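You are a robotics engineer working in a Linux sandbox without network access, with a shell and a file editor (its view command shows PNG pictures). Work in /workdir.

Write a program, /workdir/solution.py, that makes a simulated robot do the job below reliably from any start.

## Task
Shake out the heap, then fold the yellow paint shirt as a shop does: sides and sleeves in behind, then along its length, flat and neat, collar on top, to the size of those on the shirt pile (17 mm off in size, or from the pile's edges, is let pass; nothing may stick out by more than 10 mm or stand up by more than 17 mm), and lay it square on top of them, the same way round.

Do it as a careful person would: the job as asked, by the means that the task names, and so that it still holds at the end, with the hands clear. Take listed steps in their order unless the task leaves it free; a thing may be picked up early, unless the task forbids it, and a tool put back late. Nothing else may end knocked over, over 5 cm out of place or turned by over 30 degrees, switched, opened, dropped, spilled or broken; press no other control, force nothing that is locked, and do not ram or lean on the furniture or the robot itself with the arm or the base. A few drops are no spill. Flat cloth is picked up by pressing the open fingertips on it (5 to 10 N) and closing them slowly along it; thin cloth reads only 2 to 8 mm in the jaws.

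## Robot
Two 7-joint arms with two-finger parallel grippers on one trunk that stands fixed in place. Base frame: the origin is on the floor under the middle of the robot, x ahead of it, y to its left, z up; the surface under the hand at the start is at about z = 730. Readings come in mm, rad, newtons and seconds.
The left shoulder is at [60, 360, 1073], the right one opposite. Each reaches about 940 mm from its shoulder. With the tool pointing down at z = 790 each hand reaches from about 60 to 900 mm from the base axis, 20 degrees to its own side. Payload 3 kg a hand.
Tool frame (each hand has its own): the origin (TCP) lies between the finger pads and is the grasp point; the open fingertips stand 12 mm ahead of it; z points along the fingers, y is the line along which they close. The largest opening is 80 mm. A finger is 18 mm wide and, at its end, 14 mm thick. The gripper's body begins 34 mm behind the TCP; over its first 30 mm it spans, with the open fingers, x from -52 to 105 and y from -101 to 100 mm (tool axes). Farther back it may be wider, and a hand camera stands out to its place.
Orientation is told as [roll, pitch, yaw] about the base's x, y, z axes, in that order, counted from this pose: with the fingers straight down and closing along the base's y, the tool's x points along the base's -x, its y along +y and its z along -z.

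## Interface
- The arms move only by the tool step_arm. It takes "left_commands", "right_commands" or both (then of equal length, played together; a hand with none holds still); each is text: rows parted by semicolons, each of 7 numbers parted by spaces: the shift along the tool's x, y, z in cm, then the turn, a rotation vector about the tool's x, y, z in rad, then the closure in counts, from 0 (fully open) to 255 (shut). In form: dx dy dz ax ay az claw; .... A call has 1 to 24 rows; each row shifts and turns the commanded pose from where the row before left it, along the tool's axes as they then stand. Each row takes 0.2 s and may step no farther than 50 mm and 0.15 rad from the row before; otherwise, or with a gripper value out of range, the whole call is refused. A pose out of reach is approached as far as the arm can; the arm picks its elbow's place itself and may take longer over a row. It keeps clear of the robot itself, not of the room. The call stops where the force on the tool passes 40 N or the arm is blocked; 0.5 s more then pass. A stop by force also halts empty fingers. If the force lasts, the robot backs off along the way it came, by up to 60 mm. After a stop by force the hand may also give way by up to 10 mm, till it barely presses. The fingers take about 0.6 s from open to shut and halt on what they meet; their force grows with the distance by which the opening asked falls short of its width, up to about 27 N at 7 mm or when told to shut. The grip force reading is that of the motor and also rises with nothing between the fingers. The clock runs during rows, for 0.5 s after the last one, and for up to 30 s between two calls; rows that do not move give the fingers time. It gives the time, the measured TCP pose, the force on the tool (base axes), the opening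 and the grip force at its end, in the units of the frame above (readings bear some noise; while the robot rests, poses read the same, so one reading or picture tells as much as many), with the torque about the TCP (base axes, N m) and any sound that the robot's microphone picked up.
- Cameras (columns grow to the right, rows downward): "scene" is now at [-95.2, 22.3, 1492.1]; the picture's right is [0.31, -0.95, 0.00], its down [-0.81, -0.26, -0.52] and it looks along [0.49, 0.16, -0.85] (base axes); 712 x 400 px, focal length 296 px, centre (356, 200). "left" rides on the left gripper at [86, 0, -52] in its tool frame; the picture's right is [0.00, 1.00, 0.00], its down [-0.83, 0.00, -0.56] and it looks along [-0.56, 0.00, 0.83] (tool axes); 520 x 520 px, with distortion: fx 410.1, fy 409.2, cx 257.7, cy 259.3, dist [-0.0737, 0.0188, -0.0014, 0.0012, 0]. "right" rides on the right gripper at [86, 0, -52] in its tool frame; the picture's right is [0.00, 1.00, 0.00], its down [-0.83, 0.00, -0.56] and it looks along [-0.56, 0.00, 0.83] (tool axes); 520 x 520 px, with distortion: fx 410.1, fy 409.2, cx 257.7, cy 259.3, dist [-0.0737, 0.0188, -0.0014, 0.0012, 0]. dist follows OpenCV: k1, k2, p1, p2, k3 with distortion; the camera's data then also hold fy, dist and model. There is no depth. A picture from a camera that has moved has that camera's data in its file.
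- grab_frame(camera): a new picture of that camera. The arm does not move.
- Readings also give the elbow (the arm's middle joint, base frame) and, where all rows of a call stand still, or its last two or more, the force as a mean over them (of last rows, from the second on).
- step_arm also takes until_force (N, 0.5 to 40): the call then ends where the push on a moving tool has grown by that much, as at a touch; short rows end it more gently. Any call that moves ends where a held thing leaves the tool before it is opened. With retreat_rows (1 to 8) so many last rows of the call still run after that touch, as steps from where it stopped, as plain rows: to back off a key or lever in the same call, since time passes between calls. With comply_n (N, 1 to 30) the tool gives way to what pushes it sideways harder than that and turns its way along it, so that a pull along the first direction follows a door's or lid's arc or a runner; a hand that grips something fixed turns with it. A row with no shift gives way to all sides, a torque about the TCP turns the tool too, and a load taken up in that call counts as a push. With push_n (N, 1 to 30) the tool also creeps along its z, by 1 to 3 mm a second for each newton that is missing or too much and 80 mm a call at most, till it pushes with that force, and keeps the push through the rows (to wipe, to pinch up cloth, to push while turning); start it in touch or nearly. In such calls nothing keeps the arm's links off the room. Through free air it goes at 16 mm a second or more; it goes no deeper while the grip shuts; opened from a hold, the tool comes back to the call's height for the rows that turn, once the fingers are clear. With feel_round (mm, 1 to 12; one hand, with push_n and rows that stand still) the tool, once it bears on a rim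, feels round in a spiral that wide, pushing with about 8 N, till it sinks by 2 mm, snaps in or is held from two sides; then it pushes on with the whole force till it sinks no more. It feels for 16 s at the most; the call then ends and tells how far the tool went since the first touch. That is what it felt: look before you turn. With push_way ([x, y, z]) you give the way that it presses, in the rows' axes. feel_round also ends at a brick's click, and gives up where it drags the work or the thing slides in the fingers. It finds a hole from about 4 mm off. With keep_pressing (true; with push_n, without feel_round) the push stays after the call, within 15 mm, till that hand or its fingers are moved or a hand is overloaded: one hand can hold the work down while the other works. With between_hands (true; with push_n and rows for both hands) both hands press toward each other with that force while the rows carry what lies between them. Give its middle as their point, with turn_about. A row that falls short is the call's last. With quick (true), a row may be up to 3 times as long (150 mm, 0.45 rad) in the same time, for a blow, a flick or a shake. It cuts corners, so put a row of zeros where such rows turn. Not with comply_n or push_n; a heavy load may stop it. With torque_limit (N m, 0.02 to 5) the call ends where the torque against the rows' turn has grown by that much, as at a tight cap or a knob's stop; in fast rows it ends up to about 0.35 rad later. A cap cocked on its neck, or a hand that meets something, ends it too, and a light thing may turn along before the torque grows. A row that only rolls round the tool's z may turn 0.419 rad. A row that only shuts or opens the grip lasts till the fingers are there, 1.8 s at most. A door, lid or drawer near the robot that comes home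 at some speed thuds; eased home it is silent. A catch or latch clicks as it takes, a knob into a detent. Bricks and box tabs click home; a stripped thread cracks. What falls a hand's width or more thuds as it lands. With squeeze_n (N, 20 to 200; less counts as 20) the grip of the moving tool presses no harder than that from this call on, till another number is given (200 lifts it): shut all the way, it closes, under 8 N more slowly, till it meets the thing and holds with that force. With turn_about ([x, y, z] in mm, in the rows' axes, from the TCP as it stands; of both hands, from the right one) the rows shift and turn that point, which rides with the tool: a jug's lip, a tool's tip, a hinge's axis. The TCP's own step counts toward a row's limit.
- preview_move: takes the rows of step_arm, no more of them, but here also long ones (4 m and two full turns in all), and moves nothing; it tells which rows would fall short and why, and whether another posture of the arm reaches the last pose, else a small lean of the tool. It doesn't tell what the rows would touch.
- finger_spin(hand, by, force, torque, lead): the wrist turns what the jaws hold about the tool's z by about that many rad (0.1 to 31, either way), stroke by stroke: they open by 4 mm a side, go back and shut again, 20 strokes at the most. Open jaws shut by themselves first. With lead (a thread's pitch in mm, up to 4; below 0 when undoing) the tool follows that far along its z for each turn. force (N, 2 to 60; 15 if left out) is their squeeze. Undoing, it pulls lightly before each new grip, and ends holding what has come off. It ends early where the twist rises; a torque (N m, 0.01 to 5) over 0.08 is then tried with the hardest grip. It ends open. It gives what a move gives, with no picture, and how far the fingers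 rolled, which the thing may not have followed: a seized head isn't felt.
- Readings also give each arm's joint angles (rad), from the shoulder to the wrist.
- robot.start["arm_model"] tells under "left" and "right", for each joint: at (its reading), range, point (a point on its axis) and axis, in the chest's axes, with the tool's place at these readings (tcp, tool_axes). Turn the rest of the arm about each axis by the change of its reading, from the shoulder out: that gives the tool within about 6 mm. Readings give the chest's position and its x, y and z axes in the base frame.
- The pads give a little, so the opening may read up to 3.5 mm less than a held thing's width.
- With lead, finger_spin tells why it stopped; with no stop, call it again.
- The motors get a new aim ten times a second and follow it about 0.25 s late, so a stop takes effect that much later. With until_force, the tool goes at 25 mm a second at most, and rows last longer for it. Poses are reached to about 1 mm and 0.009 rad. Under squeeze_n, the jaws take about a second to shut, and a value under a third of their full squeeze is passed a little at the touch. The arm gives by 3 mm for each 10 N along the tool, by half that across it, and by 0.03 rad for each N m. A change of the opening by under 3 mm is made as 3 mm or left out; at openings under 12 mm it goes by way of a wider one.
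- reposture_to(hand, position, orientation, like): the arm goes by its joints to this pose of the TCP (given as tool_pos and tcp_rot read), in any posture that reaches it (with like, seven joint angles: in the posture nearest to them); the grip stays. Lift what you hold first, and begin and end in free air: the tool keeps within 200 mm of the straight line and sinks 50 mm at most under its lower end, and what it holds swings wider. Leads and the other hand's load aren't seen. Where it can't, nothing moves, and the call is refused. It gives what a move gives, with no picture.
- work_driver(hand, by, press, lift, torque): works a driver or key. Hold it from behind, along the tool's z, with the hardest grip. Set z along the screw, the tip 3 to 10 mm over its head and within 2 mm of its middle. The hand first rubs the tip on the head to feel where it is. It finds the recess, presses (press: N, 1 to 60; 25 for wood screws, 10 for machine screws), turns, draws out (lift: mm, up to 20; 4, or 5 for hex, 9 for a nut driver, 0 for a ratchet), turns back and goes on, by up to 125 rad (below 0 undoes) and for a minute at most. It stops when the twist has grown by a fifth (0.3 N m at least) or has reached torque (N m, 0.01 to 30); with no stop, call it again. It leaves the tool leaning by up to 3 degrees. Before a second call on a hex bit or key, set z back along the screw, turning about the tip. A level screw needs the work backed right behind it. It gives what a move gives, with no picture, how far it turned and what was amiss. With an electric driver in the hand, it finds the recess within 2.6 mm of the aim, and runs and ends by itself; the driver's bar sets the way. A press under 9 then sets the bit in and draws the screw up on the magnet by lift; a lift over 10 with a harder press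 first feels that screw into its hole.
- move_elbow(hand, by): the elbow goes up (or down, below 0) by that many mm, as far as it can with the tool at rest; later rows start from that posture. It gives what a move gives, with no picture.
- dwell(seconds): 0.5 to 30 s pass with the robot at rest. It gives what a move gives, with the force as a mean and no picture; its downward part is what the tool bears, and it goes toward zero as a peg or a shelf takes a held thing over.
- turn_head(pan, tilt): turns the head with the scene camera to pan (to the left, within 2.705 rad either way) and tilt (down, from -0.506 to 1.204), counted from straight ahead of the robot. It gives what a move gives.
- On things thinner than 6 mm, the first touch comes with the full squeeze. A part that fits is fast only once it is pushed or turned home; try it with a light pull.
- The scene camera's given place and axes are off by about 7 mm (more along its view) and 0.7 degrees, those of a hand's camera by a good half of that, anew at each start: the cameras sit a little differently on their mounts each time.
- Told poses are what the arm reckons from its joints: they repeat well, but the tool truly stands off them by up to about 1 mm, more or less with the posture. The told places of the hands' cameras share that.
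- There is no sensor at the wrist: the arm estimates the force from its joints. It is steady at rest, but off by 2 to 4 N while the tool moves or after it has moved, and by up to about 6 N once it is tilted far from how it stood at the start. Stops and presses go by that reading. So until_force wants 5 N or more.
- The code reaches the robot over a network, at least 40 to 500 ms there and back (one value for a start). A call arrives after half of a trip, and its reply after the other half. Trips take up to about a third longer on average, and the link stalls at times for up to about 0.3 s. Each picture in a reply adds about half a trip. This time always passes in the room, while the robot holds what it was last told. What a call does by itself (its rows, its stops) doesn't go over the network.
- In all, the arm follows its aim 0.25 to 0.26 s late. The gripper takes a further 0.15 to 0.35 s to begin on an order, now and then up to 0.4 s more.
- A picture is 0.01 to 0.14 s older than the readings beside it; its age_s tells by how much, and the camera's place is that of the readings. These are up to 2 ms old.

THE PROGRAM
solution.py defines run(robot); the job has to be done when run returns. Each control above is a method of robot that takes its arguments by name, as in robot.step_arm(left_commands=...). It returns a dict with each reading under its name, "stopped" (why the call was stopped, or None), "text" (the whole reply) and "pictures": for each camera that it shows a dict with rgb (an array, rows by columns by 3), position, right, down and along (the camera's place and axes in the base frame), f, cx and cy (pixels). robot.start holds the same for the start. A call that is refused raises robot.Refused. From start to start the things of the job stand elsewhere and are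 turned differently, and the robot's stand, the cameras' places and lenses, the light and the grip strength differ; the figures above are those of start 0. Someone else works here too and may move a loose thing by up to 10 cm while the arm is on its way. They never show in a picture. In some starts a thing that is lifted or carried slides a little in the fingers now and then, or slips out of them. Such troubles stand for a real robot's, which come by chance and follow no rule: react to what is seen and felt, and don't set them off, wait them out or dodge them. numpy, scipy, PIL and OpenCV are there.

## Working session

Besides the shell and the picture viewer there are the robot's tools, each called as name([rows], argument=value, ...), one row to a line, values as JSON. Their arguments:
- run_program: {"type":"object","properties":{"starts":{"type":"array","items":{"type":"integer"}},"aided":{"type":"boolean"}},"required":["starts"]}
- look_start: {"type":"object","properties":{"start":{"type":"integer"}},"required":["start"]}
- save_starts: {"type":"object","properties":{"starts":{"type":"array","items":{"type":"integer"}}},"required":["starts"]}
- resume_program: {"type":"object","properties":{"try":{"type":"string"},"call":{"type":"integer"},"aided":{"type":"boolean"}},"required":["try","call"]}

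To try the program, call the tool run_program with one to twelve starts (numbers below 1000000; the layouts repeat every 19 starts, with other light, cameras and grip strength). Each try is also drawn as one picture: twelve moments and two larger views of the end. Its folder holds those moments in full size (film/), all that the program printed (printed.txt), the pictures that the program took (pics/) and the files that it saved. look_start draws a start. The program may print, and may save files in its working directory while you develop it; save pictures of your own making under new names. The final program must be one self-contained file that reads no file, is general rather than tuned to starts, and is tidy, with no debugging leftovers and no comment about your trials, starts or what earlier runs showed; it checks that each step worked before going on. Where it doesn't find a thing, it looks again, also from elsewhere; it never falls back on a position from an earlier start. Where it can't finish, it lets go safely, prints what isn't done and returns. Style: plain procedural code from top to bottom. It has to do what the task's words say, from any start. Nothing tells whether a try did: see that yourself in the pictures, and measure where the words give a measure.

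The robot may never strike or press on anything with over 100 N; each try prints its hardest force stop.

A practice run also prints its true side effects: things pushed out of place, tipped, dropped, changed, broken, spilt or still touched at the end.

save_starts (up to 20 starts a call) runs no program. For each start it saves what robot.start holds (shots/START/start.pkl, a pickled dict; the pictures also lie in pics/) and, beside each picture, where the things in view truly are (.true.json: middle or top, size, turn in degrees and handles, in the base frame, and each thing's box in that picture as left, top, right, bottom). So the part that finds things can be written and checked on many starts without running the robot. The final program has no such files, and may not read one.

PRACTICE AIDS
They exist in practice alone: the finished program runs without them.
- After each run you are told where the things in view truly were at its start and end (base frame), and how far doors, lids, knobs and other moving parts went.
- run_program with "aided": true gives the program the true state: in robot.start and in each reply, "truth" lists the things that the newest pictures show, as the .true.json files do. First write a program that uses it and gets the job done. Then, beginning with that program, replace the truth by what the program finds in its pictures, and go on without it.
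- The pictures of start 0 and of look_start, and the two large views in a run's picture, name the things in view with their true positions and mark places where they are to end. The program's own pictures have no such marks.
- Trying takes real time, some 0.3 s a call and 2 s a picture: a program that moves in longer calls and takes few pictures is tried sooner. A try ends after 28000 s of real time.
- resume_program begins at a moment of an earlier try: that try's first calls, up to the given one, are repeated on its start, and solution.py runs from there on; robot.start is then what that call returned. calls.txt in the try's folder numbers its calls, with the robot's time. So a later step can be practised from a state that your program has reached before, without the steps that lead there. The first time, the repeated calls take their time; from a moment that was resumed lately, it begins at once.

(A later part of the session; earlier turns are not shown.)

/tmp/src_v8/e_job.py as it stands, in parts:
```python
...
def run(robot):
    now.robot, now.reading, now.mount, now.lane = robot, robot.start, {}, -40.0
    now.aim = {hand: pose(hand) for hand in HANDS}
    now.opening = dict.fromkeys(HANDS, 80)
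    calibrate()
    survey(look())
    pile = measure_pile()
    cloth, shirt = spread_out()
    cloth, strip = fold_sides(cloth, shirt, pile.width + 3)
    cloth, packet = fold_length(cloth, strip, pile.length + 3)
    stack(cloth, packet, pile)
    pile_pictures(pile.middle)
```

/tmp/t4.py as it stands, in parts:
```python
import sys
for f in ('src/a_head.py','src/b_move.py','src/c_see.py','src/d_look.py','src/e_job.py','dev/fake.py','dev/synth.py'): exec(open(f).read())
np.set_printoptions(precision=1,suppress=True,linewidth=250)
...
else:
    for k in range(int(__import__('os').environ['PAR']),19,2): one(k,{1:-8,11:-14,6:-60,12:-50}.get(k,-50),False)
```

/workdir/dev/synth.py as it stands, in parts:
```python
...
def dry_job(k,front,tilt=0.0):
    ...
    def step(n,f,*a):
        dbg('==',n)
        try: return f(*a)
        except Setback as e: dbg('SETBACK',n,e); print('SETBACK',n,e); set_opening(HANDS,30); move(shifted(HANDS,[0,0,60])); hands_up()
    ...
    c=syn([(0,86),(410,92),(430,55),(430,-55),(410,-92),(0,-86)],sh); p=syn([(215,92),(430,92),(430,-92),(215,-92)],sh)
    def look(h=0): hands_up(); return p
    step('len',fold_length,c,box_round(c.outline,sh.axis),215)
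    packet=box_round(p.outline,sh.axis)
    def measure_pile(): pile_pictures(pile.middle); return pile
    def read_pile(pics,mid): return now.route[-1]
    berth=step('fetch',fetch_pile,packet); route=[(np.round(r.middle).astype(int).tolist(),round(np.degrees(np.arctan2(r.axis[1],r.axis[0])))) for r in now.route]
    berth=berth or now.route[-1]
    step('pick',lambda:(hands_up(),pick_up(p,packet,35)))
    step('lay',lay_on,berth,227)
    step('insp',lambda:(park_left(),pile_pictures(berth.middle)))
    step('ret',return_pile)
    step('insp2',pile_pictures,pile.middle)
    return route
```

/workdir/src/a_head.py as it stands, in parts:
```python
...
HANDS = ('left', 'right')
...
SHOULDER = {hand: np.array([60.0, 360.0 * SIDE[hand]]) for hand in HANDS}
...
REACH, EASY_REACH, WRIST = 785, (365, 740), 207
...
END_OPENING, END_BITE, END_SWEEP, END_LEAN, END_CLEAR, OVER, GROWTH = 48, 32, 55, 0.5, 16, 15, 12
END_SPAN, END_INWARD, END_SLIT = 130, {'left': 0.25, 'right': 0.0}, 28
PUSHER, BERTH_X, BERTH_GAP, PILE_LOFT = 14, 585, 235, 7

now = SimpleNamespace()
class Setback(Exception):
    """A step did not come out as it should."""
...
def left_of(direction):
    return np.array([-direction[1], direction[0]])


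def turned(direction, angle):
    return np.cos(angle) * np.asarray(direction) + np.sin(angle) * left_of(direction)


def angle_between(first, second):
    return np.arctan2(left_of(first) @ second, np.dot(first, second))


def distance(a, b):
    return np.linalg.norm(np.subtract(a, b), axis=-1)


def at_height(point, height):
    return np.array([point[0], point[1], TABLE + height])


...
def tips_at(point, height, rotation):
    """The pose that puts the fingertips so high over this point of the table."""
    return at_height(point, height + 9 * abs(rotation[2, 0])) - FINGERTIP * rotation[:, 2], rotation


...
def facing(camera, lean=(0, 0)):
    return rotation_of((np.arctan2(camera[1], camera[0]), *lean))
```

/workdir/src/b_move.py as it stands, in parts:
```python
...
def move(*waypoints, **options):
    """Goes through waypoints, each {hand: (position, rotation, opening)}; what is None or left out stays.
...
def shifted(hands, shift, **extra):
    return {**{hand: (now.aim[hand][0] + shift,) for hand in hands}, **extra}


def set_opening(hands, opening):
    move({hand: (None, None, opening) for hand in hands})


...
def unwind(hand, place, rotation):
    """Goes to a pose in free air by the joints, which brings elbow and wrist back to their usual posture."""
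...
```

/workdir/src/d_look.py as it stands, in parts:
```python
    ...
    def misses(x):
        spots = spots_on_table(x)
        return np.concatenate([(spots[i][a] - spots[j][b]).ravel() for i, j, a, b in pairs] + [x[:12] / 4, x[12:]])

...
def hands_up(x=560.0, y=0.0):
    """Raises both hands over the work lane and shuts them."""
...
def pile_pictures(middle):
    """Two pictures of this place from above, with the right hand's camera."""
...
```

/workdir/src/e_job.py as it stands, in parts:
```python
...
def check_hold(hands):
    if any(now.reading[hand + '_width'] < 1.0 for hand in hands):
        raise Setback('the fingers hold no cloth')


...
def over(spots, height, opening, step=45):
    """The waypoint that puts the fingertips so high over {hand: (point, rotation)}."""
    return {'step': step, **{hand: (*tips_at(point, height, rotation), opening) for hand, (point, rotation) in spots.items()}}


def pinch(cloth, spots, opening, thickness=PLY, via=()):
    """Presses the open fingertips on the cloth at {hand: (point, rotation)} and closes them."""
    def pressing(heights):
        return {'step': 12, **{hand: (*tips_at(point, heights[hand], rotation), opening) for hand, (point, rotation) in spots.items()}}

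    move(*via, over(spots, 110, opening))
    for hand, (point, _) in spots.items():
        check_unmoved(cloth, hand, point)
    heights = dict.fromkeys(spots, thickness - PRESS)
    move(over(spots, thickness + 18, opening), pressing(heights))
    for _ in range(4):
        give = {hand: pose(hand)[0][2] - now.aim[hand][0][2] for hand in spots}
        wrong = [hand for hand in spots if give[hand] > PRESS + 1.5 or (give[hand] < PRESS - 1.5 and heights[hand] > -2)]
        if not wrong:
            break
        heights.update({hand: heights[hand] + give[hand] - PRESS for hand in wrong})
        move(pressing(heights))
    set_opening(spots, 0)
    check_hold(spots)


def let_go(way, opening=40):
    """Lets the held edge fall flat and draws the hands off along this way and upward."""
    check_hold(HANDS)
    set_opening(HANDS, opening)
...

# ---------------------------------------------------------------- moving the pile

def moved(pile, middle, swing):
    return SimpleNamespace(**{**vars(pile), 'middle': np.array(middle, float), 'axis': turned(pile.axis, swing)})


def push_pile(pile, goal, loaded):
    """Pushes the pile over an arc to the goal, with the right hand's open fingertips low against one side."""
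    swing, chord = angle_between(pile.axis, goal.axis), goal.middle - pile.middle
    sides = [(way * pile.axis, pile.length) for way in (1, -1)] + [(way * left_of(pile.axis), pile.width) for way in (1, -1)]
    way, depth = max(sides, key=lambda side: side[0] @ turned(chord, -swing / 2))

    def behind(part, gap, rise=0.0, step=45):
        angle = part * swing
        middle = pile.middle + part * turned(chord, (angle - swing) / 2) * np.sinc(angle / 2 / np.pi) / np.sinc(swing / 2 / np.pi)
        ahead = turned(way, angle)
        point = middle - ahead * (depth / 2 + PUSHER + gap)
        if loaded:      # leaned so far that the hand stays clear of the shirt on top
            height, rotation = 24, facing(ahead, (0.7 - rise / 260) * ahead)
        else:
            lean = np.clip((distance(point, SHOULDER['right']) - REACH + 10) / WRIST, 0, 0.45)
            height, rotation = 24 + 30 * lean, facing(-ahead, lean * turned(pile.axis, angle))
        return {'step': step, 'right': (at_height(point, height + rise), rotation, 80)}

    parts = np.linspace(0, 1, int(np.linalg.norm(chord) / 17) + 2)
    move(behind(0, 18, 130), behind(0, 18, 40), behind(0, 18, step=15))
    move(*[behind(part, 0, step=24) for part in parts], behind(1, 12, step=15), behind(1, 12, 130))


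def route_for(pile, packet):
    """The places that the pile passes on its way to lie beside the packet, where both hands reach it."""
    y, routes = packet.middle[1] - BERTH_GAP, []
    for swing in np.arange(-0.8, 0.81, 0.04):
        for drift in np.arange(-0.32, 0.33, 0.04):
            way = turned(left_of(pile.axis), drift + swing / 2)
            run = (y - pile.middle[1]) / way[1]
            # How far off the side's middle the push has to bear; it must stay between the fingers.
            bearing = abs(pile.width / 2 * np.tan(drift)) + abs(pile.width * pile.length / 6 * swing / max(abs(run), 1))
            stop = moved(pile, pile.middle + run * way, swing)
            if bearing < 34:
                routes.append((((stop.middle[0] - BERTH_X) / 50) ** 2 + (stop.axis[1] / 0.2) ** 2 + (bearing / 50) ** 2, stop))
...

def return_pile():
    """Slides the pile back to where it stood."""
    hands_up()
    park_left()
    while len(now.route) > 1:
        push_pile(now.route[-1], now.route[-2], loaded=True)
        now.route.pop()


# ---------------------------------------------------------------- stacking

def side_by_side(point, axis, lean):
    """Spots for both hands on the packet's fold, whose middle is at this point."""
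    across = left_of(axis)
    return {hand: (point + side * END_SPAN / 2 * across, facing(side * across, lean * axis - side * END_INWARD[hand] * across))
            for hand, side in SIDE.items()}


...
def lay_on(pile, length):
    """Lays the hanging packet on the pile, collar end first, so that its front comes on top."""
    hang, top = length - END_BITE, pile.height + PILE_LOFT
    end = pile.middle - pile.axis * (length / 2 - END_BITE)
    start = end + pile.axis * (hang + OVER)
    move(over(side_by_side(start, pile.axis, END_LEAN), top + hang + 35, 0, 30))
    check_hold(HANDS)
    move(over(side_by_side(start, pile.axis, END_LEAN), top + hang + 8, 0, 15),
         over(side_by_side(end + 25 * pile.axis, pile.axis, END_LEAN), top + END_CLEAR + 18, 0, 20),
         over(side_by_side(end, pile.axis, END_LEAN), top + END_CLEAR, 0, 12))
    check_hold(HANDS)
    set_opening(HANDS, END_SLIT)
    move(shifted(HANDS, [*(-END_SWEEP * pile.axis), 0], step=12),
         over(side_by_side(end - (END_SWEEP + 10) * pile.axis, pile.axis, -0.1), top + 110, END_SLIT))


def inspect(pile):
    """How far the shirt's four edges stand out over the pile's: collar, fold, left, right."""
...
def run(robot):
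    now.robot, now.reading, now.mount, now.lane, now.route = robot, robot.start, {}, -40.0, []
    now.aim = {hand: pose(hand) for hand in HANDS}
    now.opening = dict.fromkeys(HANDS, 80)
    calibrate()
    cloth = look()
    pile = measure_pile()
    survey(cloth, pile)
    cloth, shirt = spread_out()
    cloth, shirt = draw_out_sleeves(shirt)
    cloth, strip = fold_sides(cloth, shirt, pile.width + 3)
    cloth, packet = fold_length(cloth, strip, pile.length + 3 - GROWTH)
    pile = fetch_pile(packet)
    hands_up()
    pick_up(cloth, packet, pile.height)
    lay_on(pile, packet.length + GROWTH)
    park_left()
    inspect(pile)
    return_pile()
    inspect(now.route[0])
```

View /workdir/runs/015_start2/film.png

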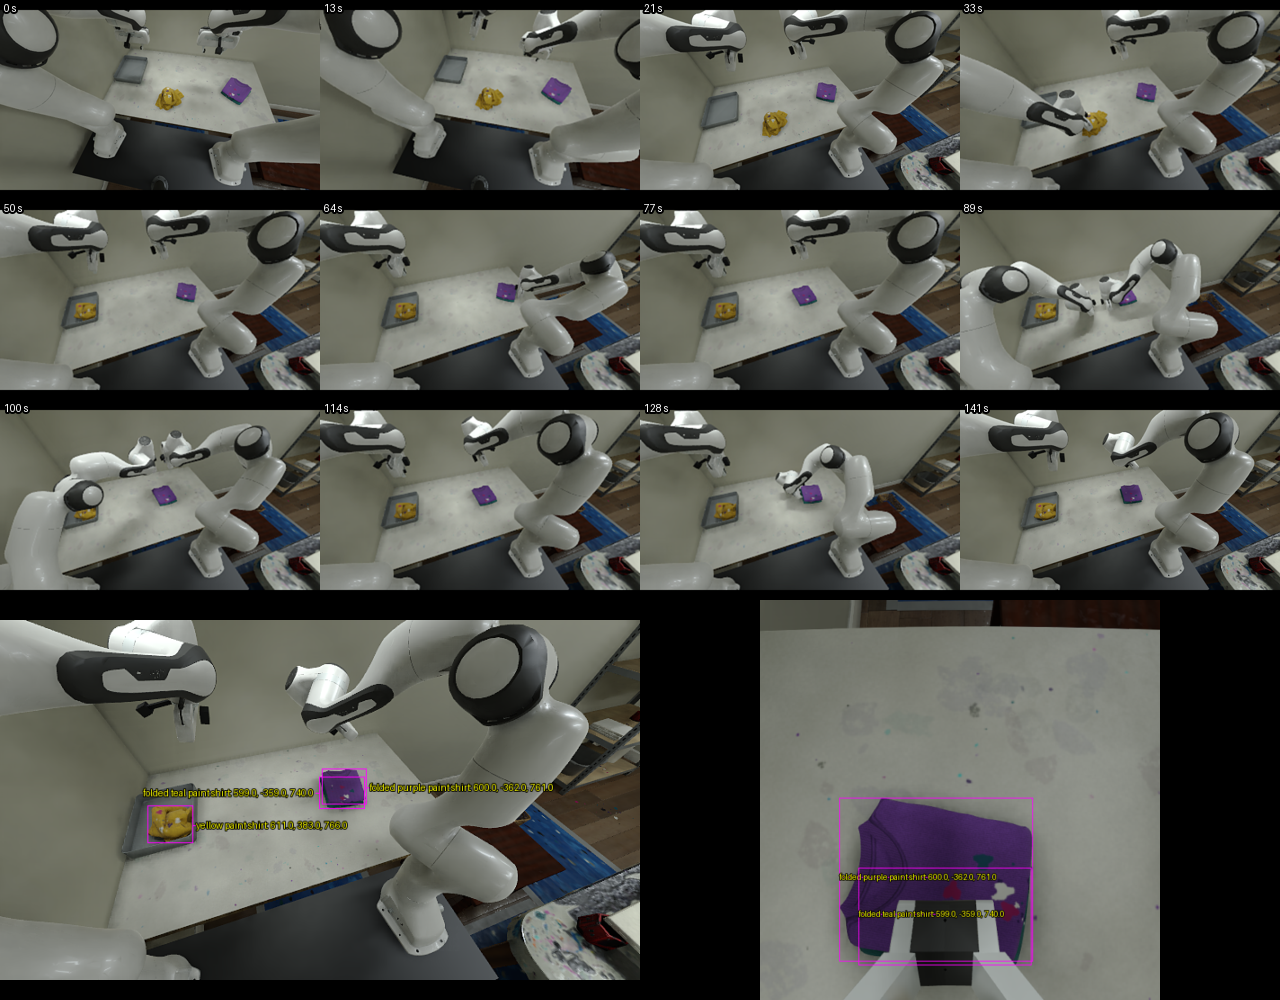

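```bash
cd /workdir && python - <<'EOF'
s=open('src/e_job.py').read()
a=s.index('# ---------------------------------------------------------------- moving the pile'); b=s.index('# ---------------------------------------------------------------- stacking')
new='''# ---------------------------------------------------------------- moving the pile

def along_arc(pile, run, bend):
    """The pile after it has slid so far to its left (to its right below 0), turning by so much for each mm."""
    swing = abs(run) * bend
    chord = run * np.sinc(swing / 2 / np.pi) * turned(left_of(pile.axis), swing / 2)
    return SimpleNamespace(**{**vars(pile), 'middle': pile.middle + chord, 'axis': turned(pile.axis, swing)})


def push_point(pile, run, bend, gap=0.0):
    """Where the fingertips bear on the pile's side to drive it along such an arc."""
    ahead = np.sign(run) * left_of(pile.axis)
    return pile.middle - ahead * (pile.width / 2 + PUSHER + gap) - bend * GYRATION ** 2 * left_of(ahead)


def plan_route(pile, side, misses):
    """Two arcs (run, bend) toward this side that keep the pushing hand within reach and the misses of the end small."""
    def arcs(x):
        return [(side * x[0], x[1] / 1e4), (side * x[2], x[3] / 1e4)]

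    def cost(x):
        place, strain = pile, []
        for run, bend in arcs(x):
            for _ in range(3):
                strain.append(distance(push_point(place, run, bend), SHOULDER['right']) - REACH - 25)
                place = along_arc(place, run / 3, bend)
        return [*misses(place), *np.maximum(strain, 0) / 5, *(x / [500, 100, 500, 100])]

    fits = [least_squares(cost, [120, bend, 120, -bend], bounds=([1, -70] * 2, [400, 70] * 2)) for bend in (-30, 0, 30)]
    return arcs(min(fits, key=lambda fit: fit.cost).x)


def push_pile(pile, arcs):
    """Pushes the pile along the arcs with the right hand's open fingertips, low against the bottom shirt."""
    def behind(place, run, bend, gap=0.0, rise=0.0, step=20):
        point, ahead = push_point(place, run, bend, gap), np.sign(run) * left_of(place.axis)
        if run < 0:     # leaned so far that the hand stays clear of the shirt on top
            rotation = facing(ahead, (0.7 - rise / 260) * ahead)
            return {'step': step, 'right': (*tips_at(point + 2 * ahead, 4 + rise, rotation), 80)}
        lean = np.clip((distance(point, SHOULDER['right']) - REACH + 5) / WRIST, 0, 0.25)
        return {'step': step, 'right': (*tips_at(point, 4 + 40 * lean + rise, facing(-ahead, lean * place.axis)), opening)}

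    opening = 80 if distance(push_point(pile, *arcs[0]), SHOULDER['right']) < REACH + 15 else 56
    move(behind(pile, *arcs[0], 18, 130, 45), behind(pile, *arcs[0], 18, 30, 45))
    for run, bend in arcs:
        places = [along_arc(pile, part * run, bend) for part in np.linspace(0, 1, int(abs(run) / 17) + 2)]
        pile = places[-1]
        move(behind(places[0], run, bend, 14), *[behind(place, run, bend, step=30) for place in places], behind(pile, run, bend, 14))
    move(behind(pile, *arcs[-1], 14, 130, 45))
    return pile


def berth_misses(pile, packet):
    """How badly a place suits the pile: both hands must reach all over it, and it must leave the packet free."""
    across = left_of(pile.axis)
    extent = sum(np.abs(box.axis) * box.length + np.abs(left_of(box.axis)) * box.width for box in (pile, packet)) / 2
    gaps = (pile.middle - packet.middle) * [1, -1] - extent
    overs = [distance(pile.middle + 128 * pile.axis + 65 * across, SHOULDER['left']) - 870,
             465 - distance(pile.middle - 82 * pile.axis - 65 * across, SHOULDER['right']),
             distance(pile.middle + 240 * across, SHOULDER['right']) - 770,
             22 - gaps.max()]
    return [*np.maximum(overs, 0) / 8, pile.axis[1] / 0.2]


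def park_left():
    unwind('left', at_height((560, 220), 400), facing((0, 1)))


def fetch_pile(pile, packet):
    """Slides the pile to where both hands reach it, and measures it there."""
    park_left()
    now.pile = push_pile(pile, plan_route(pile, 1, lambda place: berth_misses(place, packet)))
    pile = read_pile(pile_pictures(now.pile.middle), now.pile.middle)
    if not pile or distance(pile.middle, now.pile.middle) > 50 or pile.axis @ now.pile.axis < 0.9:
        raise Setback('the pile did not follow the push')
    now.pile = pile
    return pile


def return_pile(home):
    """Slides the pile back to where it stood."""
    hands_up()
    park_left()
    now.pile = push_pile(now.pile, plan_route(now.pile, -1, lambda place: [
        *(place.middle - home.middle) / 4, angle_between(place.axis, home.axis) / 0.05]))


'''
s=s[:a]+new+s[b:]
s=s.replace('''    pile = fetch_pile(packet)
''','''    home = measure_pile()
    pile = fetch_pile(home, packet)
''').replace('''    return_pile()
    inspect(now.route[0])''','''    return_pile(home)
    inspect(now.pile)''')
s=s.replace('''    move(over(side_by_side(start, pile.axis, END_LEAN), top + hang + 35, 0, 30))
    check_hold(HANDS)
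    move(over(side_by_side(start, pile.axis, END_LEAN), top + hang + 8, 0, 15),''','''    lean = np.clip((distance(start + END_SPAN / 2 * left_of(pile.axis), SHOULDER['left']) - 820) / 130, END_LEAN, 0.9)
    move(over(side_by_side(start, pile.axis, lean), top + hang + 35, 0, 30))
    check_hold(HANDS)
    move(over(side_by_side(start, pile.axis, lean), top + hang + 8, 0, 15),''')
s=s.replace('''    set_opening(spots, 0)
    check_hold(spots)
''','''    try:
        set_opening(spots, 0)
    except Setback:     # a fingertip has caught on the table; the hands have given way since
        move(shifted(spots, [0, 0, 0.5]))
        set_opening(spots, 0)
    check_hold(spots)
''')
s=s.replace("now.robot, now.reading, now.mount, now.lane, now.route = robot, robot.start, {}, -40.0, []","now.robot, now.reading, now.mount, now.lane = robot, robot.start, {}, -40.0")
open('src/e_job.py','w').write(s)
s=open('src/a_head.py').read()
s=s.replace("PUSHER, BERTH_X, BERTH_GAP, PILE_LOFT = 14, 585, 235, 7","PUSHER, GYRATION, PILE_LOFT = 14, 80, 7")
open('src/a_head.py','w').write(s)
s=open('dev/synth.py').read()
s=s.replace(s.split('\n')[0],"PILES={0:(666,-536,8),1:(656,-439,31),2:(579,-509,-33),3:(726,-529,34),4:(647,-500,13),5:(544,-453,-10),6:(731,-506,9),7:(691,-539,-15),8:(820,-499,11),9:(592,-507,33),10:(583,-479,0),11:(634,-423,19),12:(465,-575,-18),13:(663,-508,20),14:(638,-514,0),15:(812,-539,-23),16:(740,-593,8),17:(507,-568,25),18:(620,-492,0)}")
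a=s.index("    def measure_pile(): pile_pictures"); b=s.index("    step('pick'")
s=s[:a]+"""    def read_pile(pics,mid): return now.pile
    berth=step('fetch',fetch_pile,pile,packet) or now.pile; route=[(np.round(r.middle).astype(int).tolist(),round(np.degrees(np.arctan2(r.axis[1],r.axis[0])))) for r in (pile,berth)]+[np.round(berth_misses(berth,packet),1).tolist(),[(round(a),round(b*1e4)) for a,b in plan_route(pile,1,lambda p:berth_misses(p,packet))]]
"""+s[b:]
s=s.replace("step('ret',return_pile)","step('ret',return_pile,pile); route.append(np.round(now.pile.middle-pile.middle).tolist())")
open('dev/synth.py','w').write(s)
EOF
sed -i 's/{1:-8,11:-14,6:-60,12:-50}/{1:-30,11:-30}/' /tmp/t4.py
PAR=0 python /tmp/t4.py > /tmp/o1.txt 2>&1 & PAR=1 python /tmp/t4.py > /tmp/o2.txt 2>&1; wait; cat /tmp/o1.txt /tmp/o2.txt | sed 's/s2:EY4[0-9]*//; s/len:G130//; s/r.:ERR4//g; s/  */ /g'
```

```text
0 -50 t223 [([666, -536], 8), ([608, -256], 1), [0.0, 0.0, 0.0, 0.0, 0.1], [(137, 14), (149, -21)], [-0.0, -0.0]]
2 -50 t225 fetch:G53 insp:G53 [([579, -509], -33), ([672, -162], 0), [0.0, 0.0, 0.0, 0.0, 0.0], [(185, 18), (180, 13)], [0.0, 0.0]]
4 -50 t221 [([647, -500], 13), ([607, -256], 1), [0.0, 0.0, 0.0, 0.0, 0.1], [(114, -1), (134, -15)], [-0.0, 0.0]]
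6 -50 t225 fetch:G54 insp:G54 [([731, -506], 9), ([673, -163], 1), [0.0, 0.0, 0.0, 0.0, 0.0], [(170, 6), (179, -13)], [-0.0, 0.0]]
8 -50 t227 fetch:G16 insp:G16 [([820, -499], 11), ([735, -122], 15), [0.1, 0.0, 0.1, 0.0, 1.3], [(14, -11), (373, 2)], [-0.0, 0.0]]
10 -50 t221 [([583, -479], 0), ([605, -255], 0), [0.0, 0.0, 0.0, 0.0, -0.0], [(113, -17), (112, 17)], [0.0, -0.0]]
12 -50 t225 [([465, -575], -18), ([605, -255], 0), [0.0, 0.0, 0.0, 0.0, -0.0], [(166, -22), (189, 36)], [0.0, -0.0]]
14 -50 t223 [([638, -514], 0), ([608, -256], 1), [0.0, 0.0, 0.0, 0.0, 0.1], [(131, 17), (129, -16)], [-0.0, 0.0]]
16 -50 t227 fetch:G54 insp:G54 [([740, -593], 8), ([673, -163], 0), [0.0, 0.0, 0.0, 0.0, 0.0], [(216, 4), (220, -10)], [-0.0, 0.0]]
18 -50 t222 [([620, -492], 0), ([608, -256], 1), [0.0, 0.0, 0.0, 0.0, 0.1], [(119, 8), (118, -8)], [-0.0, 0.0]]
1 -30 t221 fetch:G128 insp:G128 [([656, -439], 31), ([607, -235], 0), [0.0, 0.0, 0.0, 0.0, 0.0], [(152, -30), (61, -12)], [-0.0, -0.0]]
3 -50 t223 [([726, -529], 34), ([608, -256], 1), [0.0, 0.0, 0.0, 0.0, 0.1], [(124, -2), (179, -31)], [-0.0, -0.0]]
5 -50 t221 [([544, -453], -10), ([605, -254], 0), [0.0, 0.1, 0.0, 0.0, -0.0], [(98, -34), (111, 46)], [0.0, -0.0]]
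7 -50 t226 fetch:G48 insp:G48 [([691, -539], -15), ([677, -157], 1), [0.0, 0.0, 0.0, 0.0, 0.1], [(202, 23), (184, -11)], [-0.0, 0.0]]
9 -50 t225 [([592, -507], 33), ([605, -254], 0), [0.0, 0.1, 0.0, 0.0, -0.0], [(168, -62), (96, 48)], [0.0, -0.0]]
11 -30 t220 [([634, -423], 19), ([604, -246], 0), [0.0, 0.0, 0.0, 0.0, 0.0], [(92, -18), (88, -18)], [-0.0, 0.0]]
13 -50 t222 [([663, -508], 20), ([607, -256], 1), [0.0, 0.0, 0.0, 0.0, 0.0], [(117, -7), (143, -18)], [-0.0, 0.0]]
SETBACK ret a move was out of reach
15 -50 t230 slv:G122 s1:G128 fetch:G17 insp:G17 ret:ERR90 M0.05 [([812, -539], -23), ([735, -122], 15), [0.2, 0.0, 0.2, 0.3, 1.3], [(370, 28), (75, -51)], [-77.0, 417.0]]
SETBACK lay a move was out of reach
17 -50 t213 lay:ERR44 [([507, -568], 25), ([471, -507], 39), [0.5, 0.5, 0.0, 0.0, 3.1], [(17, -4), (55, 45)], [0.0, 0.0]]
```

```bash
cd /workdir; ls; ls dev src; wc -l src/*.py; cat src/a_head.py src/b_move.py
```

```text
__pycache__
dev
pics
runs
shots
solution.py
src
start0
dev:
cal0.py
cal1.py
dry.py
e1.py
e2.py
e3.py
e4.py
elb.py
fake.py
guard.py
ids.py
kin0.py
lib0.py
lib1.py
lib2.py
logtail.py
looks.py
mk.sh
mkres.py
mont.py
p1.py
res8.py
snaps.py
synth.py
t.py
v8.py
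vis0.py
x1.py
x2.py
x3.py
x4.py

src:
a_head.py
b_move.py
c_see.py
d_look.py
e_job.py
   99 src/a_head.py
   98 src/b_move.py
  186 src/c_see.py
  193 src/d_look.py
  438 src/e_job.py
 1014 total
"""Shakes out the yellow shirt, folds it as a shop does and lays it on the shirt pile.

Lengths are in mm and angles in rad, in the base frame. A pose is (position, rotation matrix).
"""
from types import SimpleNamespace

import cv2
import numpy as np
from scipy.optimize import least_squares
from scipy.spatial import cKDTree
from scipy.spatial.transform import Rotation

HANDS = ('left', 'right')
SIDE = {'left': 1, 'right': -1}
OTHER = {'left': 'right', 'right': 'left'}
SHOULDER = {hand: np.array([60.0, 360.0 * SIDE[hand]]) for hand in HANDS}
FINGERS_DOWN = np.diag([-1.0, 1.0, -1.0])
TABLE = 730.0
FINGERTIP = 12.0    # the fingertips stand this far ahead of the TCP
PLY = 3.0           # thickness of the flat shirt, front and back together

# Half of the shirt's body: (distance from the hem, distance from the middle line).
HEM_CORNER, ARMPIT, SHOULDER_SEAM, COLLAR_TIP = (0, 160), (255, 160), (388, 138), (430, 55)

CAMERA_AT, CAMERA_LOOKS = np.array([86.0, 0, -52]), np.array([-0.56, 0, 0.83])
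POSTURE = {'left': [0.0, 0.0, 0.5, 1.82, -0.2, 1.4, -1.0], 'right': [-1.4, 0.45, 1.9, 1.96, -0.62, 1.5, -0.92]}
REACH, EASY_REACH, WRIST = 785, (365, 740), 207
PRESS, TOUCH = 3.3, 1.0
LAY_OPENING, LAY_BITE, LAY_LEAN, SLACK = 38, 27, 0.45, 12
SHAKE = np.array([(0, 0, 90), (0, 0, 0), (0, 0, 90), (0, 0, 0)])
ROUNDS, FLAT, BLOTS, SHUFFLE, HEM_X = 7, (6, 16), 500, 100, 755
ARCH, DUCK, CORNER_STATION, TAPER = 0.85, 0.32, 24, 12
SIDE_OPENING, SIDE_BITE, SIDE_LOSS, SIDE_LEAN, SIDE_HEIGHTS, SIDE_MISS = 34, np.array([22, 26]), np.array([12, 14]), 0.5, (22, 38), 14
HEM_SPAN, HEM_OPENING, HEM_BITE, HEM_LOSS, HEM_LEAN, HEM_HEIGHT, LENGTH_MISS = 130, 38, 27, 18, 0.55, 50, 14
END_OPENING, END_BITE, END_SWEEP, END_LEAN, END_CLEAR, OVER, GROWTH = 48, 32, 55, 0.5, 16, 15, 12
END_SPAN, END_INWARD, END_SLIT = 130, {'left': 0.25, 'right': 0.0}, 28
PUSHER, GYRATION, PILE_LOFT = 14, 80, 7

now = SimpleNamespace()


class Setback(Exception):
    """A step did not come out as it should."""


# ---------------------------------------------------------------- geometry

def turn(vector):
    return Rotation.from_rotvec(vector).as_matrix()


def unit(vector):
    return np.asarray(vector, float) / np.linalg.norm(vector)


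def left_of(direction):
    return np.array([-direction[1], direction[0]])


def turned(direction, angle):
    return np.cos(angle) * np.asarray(direction) + np.sin(angle) * left_of(direction)


def angle_between(first, second):
    return np.arctan2(left_of(first) @ second, np.dot(first, second))


def distance(a, b):
    return np.linalg.norm(np.subtract(a, b), axis=-1)


def at_height(point, height):
    return np.array([point[0], point[1], TABLE + height])


def rotation_of(attitude):
    """Fingers down with the camera at a heading, then the fingertips leaned toward x and y."""
    heading, lean_x, lean_y = attitude
    return turn([lean_y, -lean_x, 0]) @ turn([0, 0, heading - np.pi]) @ FINGERS_DOWN


def tips_at(point, height, rotation):
    """The pose that puts the fingertips so high over this point of the table."""
    return at_height(point, height + 9 * abs(rotation[2, 0])) - FINGERTIP * rotation[:, 2], rotation


def attitude_of(hand, rotation):
    """The inverse of rotation_of, with the heading counted within the range of this hand's wrist."""
    fingers = rotation[:, 2]
    lean = fingers[:2] / np.sinc(np.arccos(np.clip(-fingers[2], -1, 1)) / np.pi)
    camera = turn([-lean[1], lean[0], 0]) @ rotation[:, 0]
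    heading = (SIDE[hand] * np.arctan2(camera[1], camera[0]) + 0.9) % (2 * np.pi) - 0.9
    return np.array([SIDE[hand] * heading, *lean])


def facing(camera, lean=(0, 0)):
    return rotation_of((np.arctan2(camera[1], camera[0]), *lean))


# ---------------------------------------------------------------- moving

def call(control, **arguments):
    reply = getattr(now.robot, control)(**arguments)
    now.reading = {**now.reading, **reply}
    return reply


def pose(hand):
    tilt = Rotation.from_euler('xyz', now.reading[hand + '_tcp_rot']).as_matrix()
    return np.array(now.reading[hand + '_tool_pos'], float), tilt @ FINGERS_DOWN


def follow_aim(cut_short):
    """Keeps the commanded poses in step with the robot's, which start anew after a stop."""
    for hand in HANDS:
        (aim, aim_turn), (place, place_turn) = now.aim[hand], pose(hand)
        free = place[2] > TABLE + 90 and np.linalg.norm(now.reading[hand + '_force']) < 6
        share = 1.0 if cut_short or distance(aim, place) > 15 else 0.3 if free else 0.0
        slip = Rotation.from_matrix(place_turn @ aim_turn.T).as_rotvec()
        now.aim[hand] = aim + share * (place - aim), turn(share * slip) @ aim_turn


def play(paths, **options):
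    """Runs each hand through its list of (position, rotation, opening), one row each."""
    for first in range(0, len(next(iter(paths.values()))), 24):
        commands = {}
        for hand, path in paths.items():
            rows = []
            for place, rotation, opening in path[first:first + 24]:
                aim, aim_turn = now.aim[hand]
                row = *(aim_turn.T @ (place - aim) / 10), *Rotation.from_matrix(aim_turn.T @ rotation).as_rotvec()
                rows.append(' '.join(f'{value:.4f}' for value in row) + f' {round(255 * (1 - opening / 80))}')
                now.aim[hand], now.opening[hand] = (place, rotation), opening
            commands[hand + '_commands'] = ';'.join(rows)
        reply = call('step_arm', **commands, **options)
        lag = max(distance(now.aim[hand][0], pose(hand)[0]) for hand in paths)
        fell_short = 'out of reach' in reply['text']
        follow_aim(fell_short or bool(reply['stopped']))
        if reply['stopped'] and 'as much as was asked' in reply['stopped']:
            return
        if reply['stopped'] or (fell_short and lag > 10):
            raise Setback(reply['stopped'] or 'a move was out of reach')


def move(*waypoints, **options):
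    """Goes through waypoints, each {hand: (position, rotation, opening)}; what is None or left out stays.

    A waypoint's 'step' is its longest row in mm.
    """
    hands = [hand for hand in HANDS if any(hand in waypoint for waypoint in waypoints)]
    last = {hand: (*now.aim[hand], now.opening[hand]) for hand in hands}
    paths = {hand: [] for hand in hands}
    for waypoint in waypoints:
        goal = {hand: [old if new is None else new for old, new in zip(last[hand], (*waypoint.get(hand, ()), None, None, None))]
                for hand in hands}
        swing = {hand: attitude_of(hand, goal[hand][1]) - attitude_of(hand, last[hand][1]) for hand in hands}
        rows = int(max(max(distance(goal[hand][0], last[hand][0]) / waypoint.get('step', 45),
                           np.linalg.norm(swing[hand]) / 0.125) for hand in hands)) + 1
        for hand in hands:
            place, attitude = last[hand][0], attitude_of(hand, last[hand][1])
            paths[hand] += [(place + (goal[hand][0] - place) * part, rotation_of(attitude + swing[hand] * part), goal[hand][2])
                            for part in np.arange(1, rows + 1) / rows]
        last = goal
    play(paths, **options)


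def shifted(hands, shift, **extra):
    return {**{hand: (now.aim[hand][0] + shift,) for hand in hands}, **extra}


def set_opening(hands, opening):
    move({hand: (None, None, opening) for hand in hands})


def abreast(x, height, span, forward=0.0, inward=0.0):
    """Both hands side by side over the work lane, cameras outward."""
    return {hand: (at_height((x, now.lane + side * span / 2), height), facing((0, side), (forward, -side * inward)))
            for hand, side in SIDE.items()}


def reach_lean(hand, point, closing):
    """The lean, at right angles to the closing line, that a hand needs for a far or very near point on the table."""
    outward = point - SHOULDER[hand]
    way, reach = left_of(closing) * np.sign(left_of(closing) @ outward), np.linalg.norm(outward)
    return way * np.clip((reach - np.clip(reach, *EASY_REACH)) / 200, -0.4, 0.4)


def unwind(hand, place, rotation):
    """Goes to a pose in free air by the joints, which brings elbow and wrist back to their usual posture."""
    try:
        call('reposture_to', hand=hand, position=place.tolist(), like=POSTURE[hand],
             orientation=Rotation.from_matrix(rotation @ FINGERS_DOWN).as_euler('xyz').tolist())
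        now.aim[hand] = pose(hand)
    except now.robot.Refused:
        move({hand: (place, rotation)})
```

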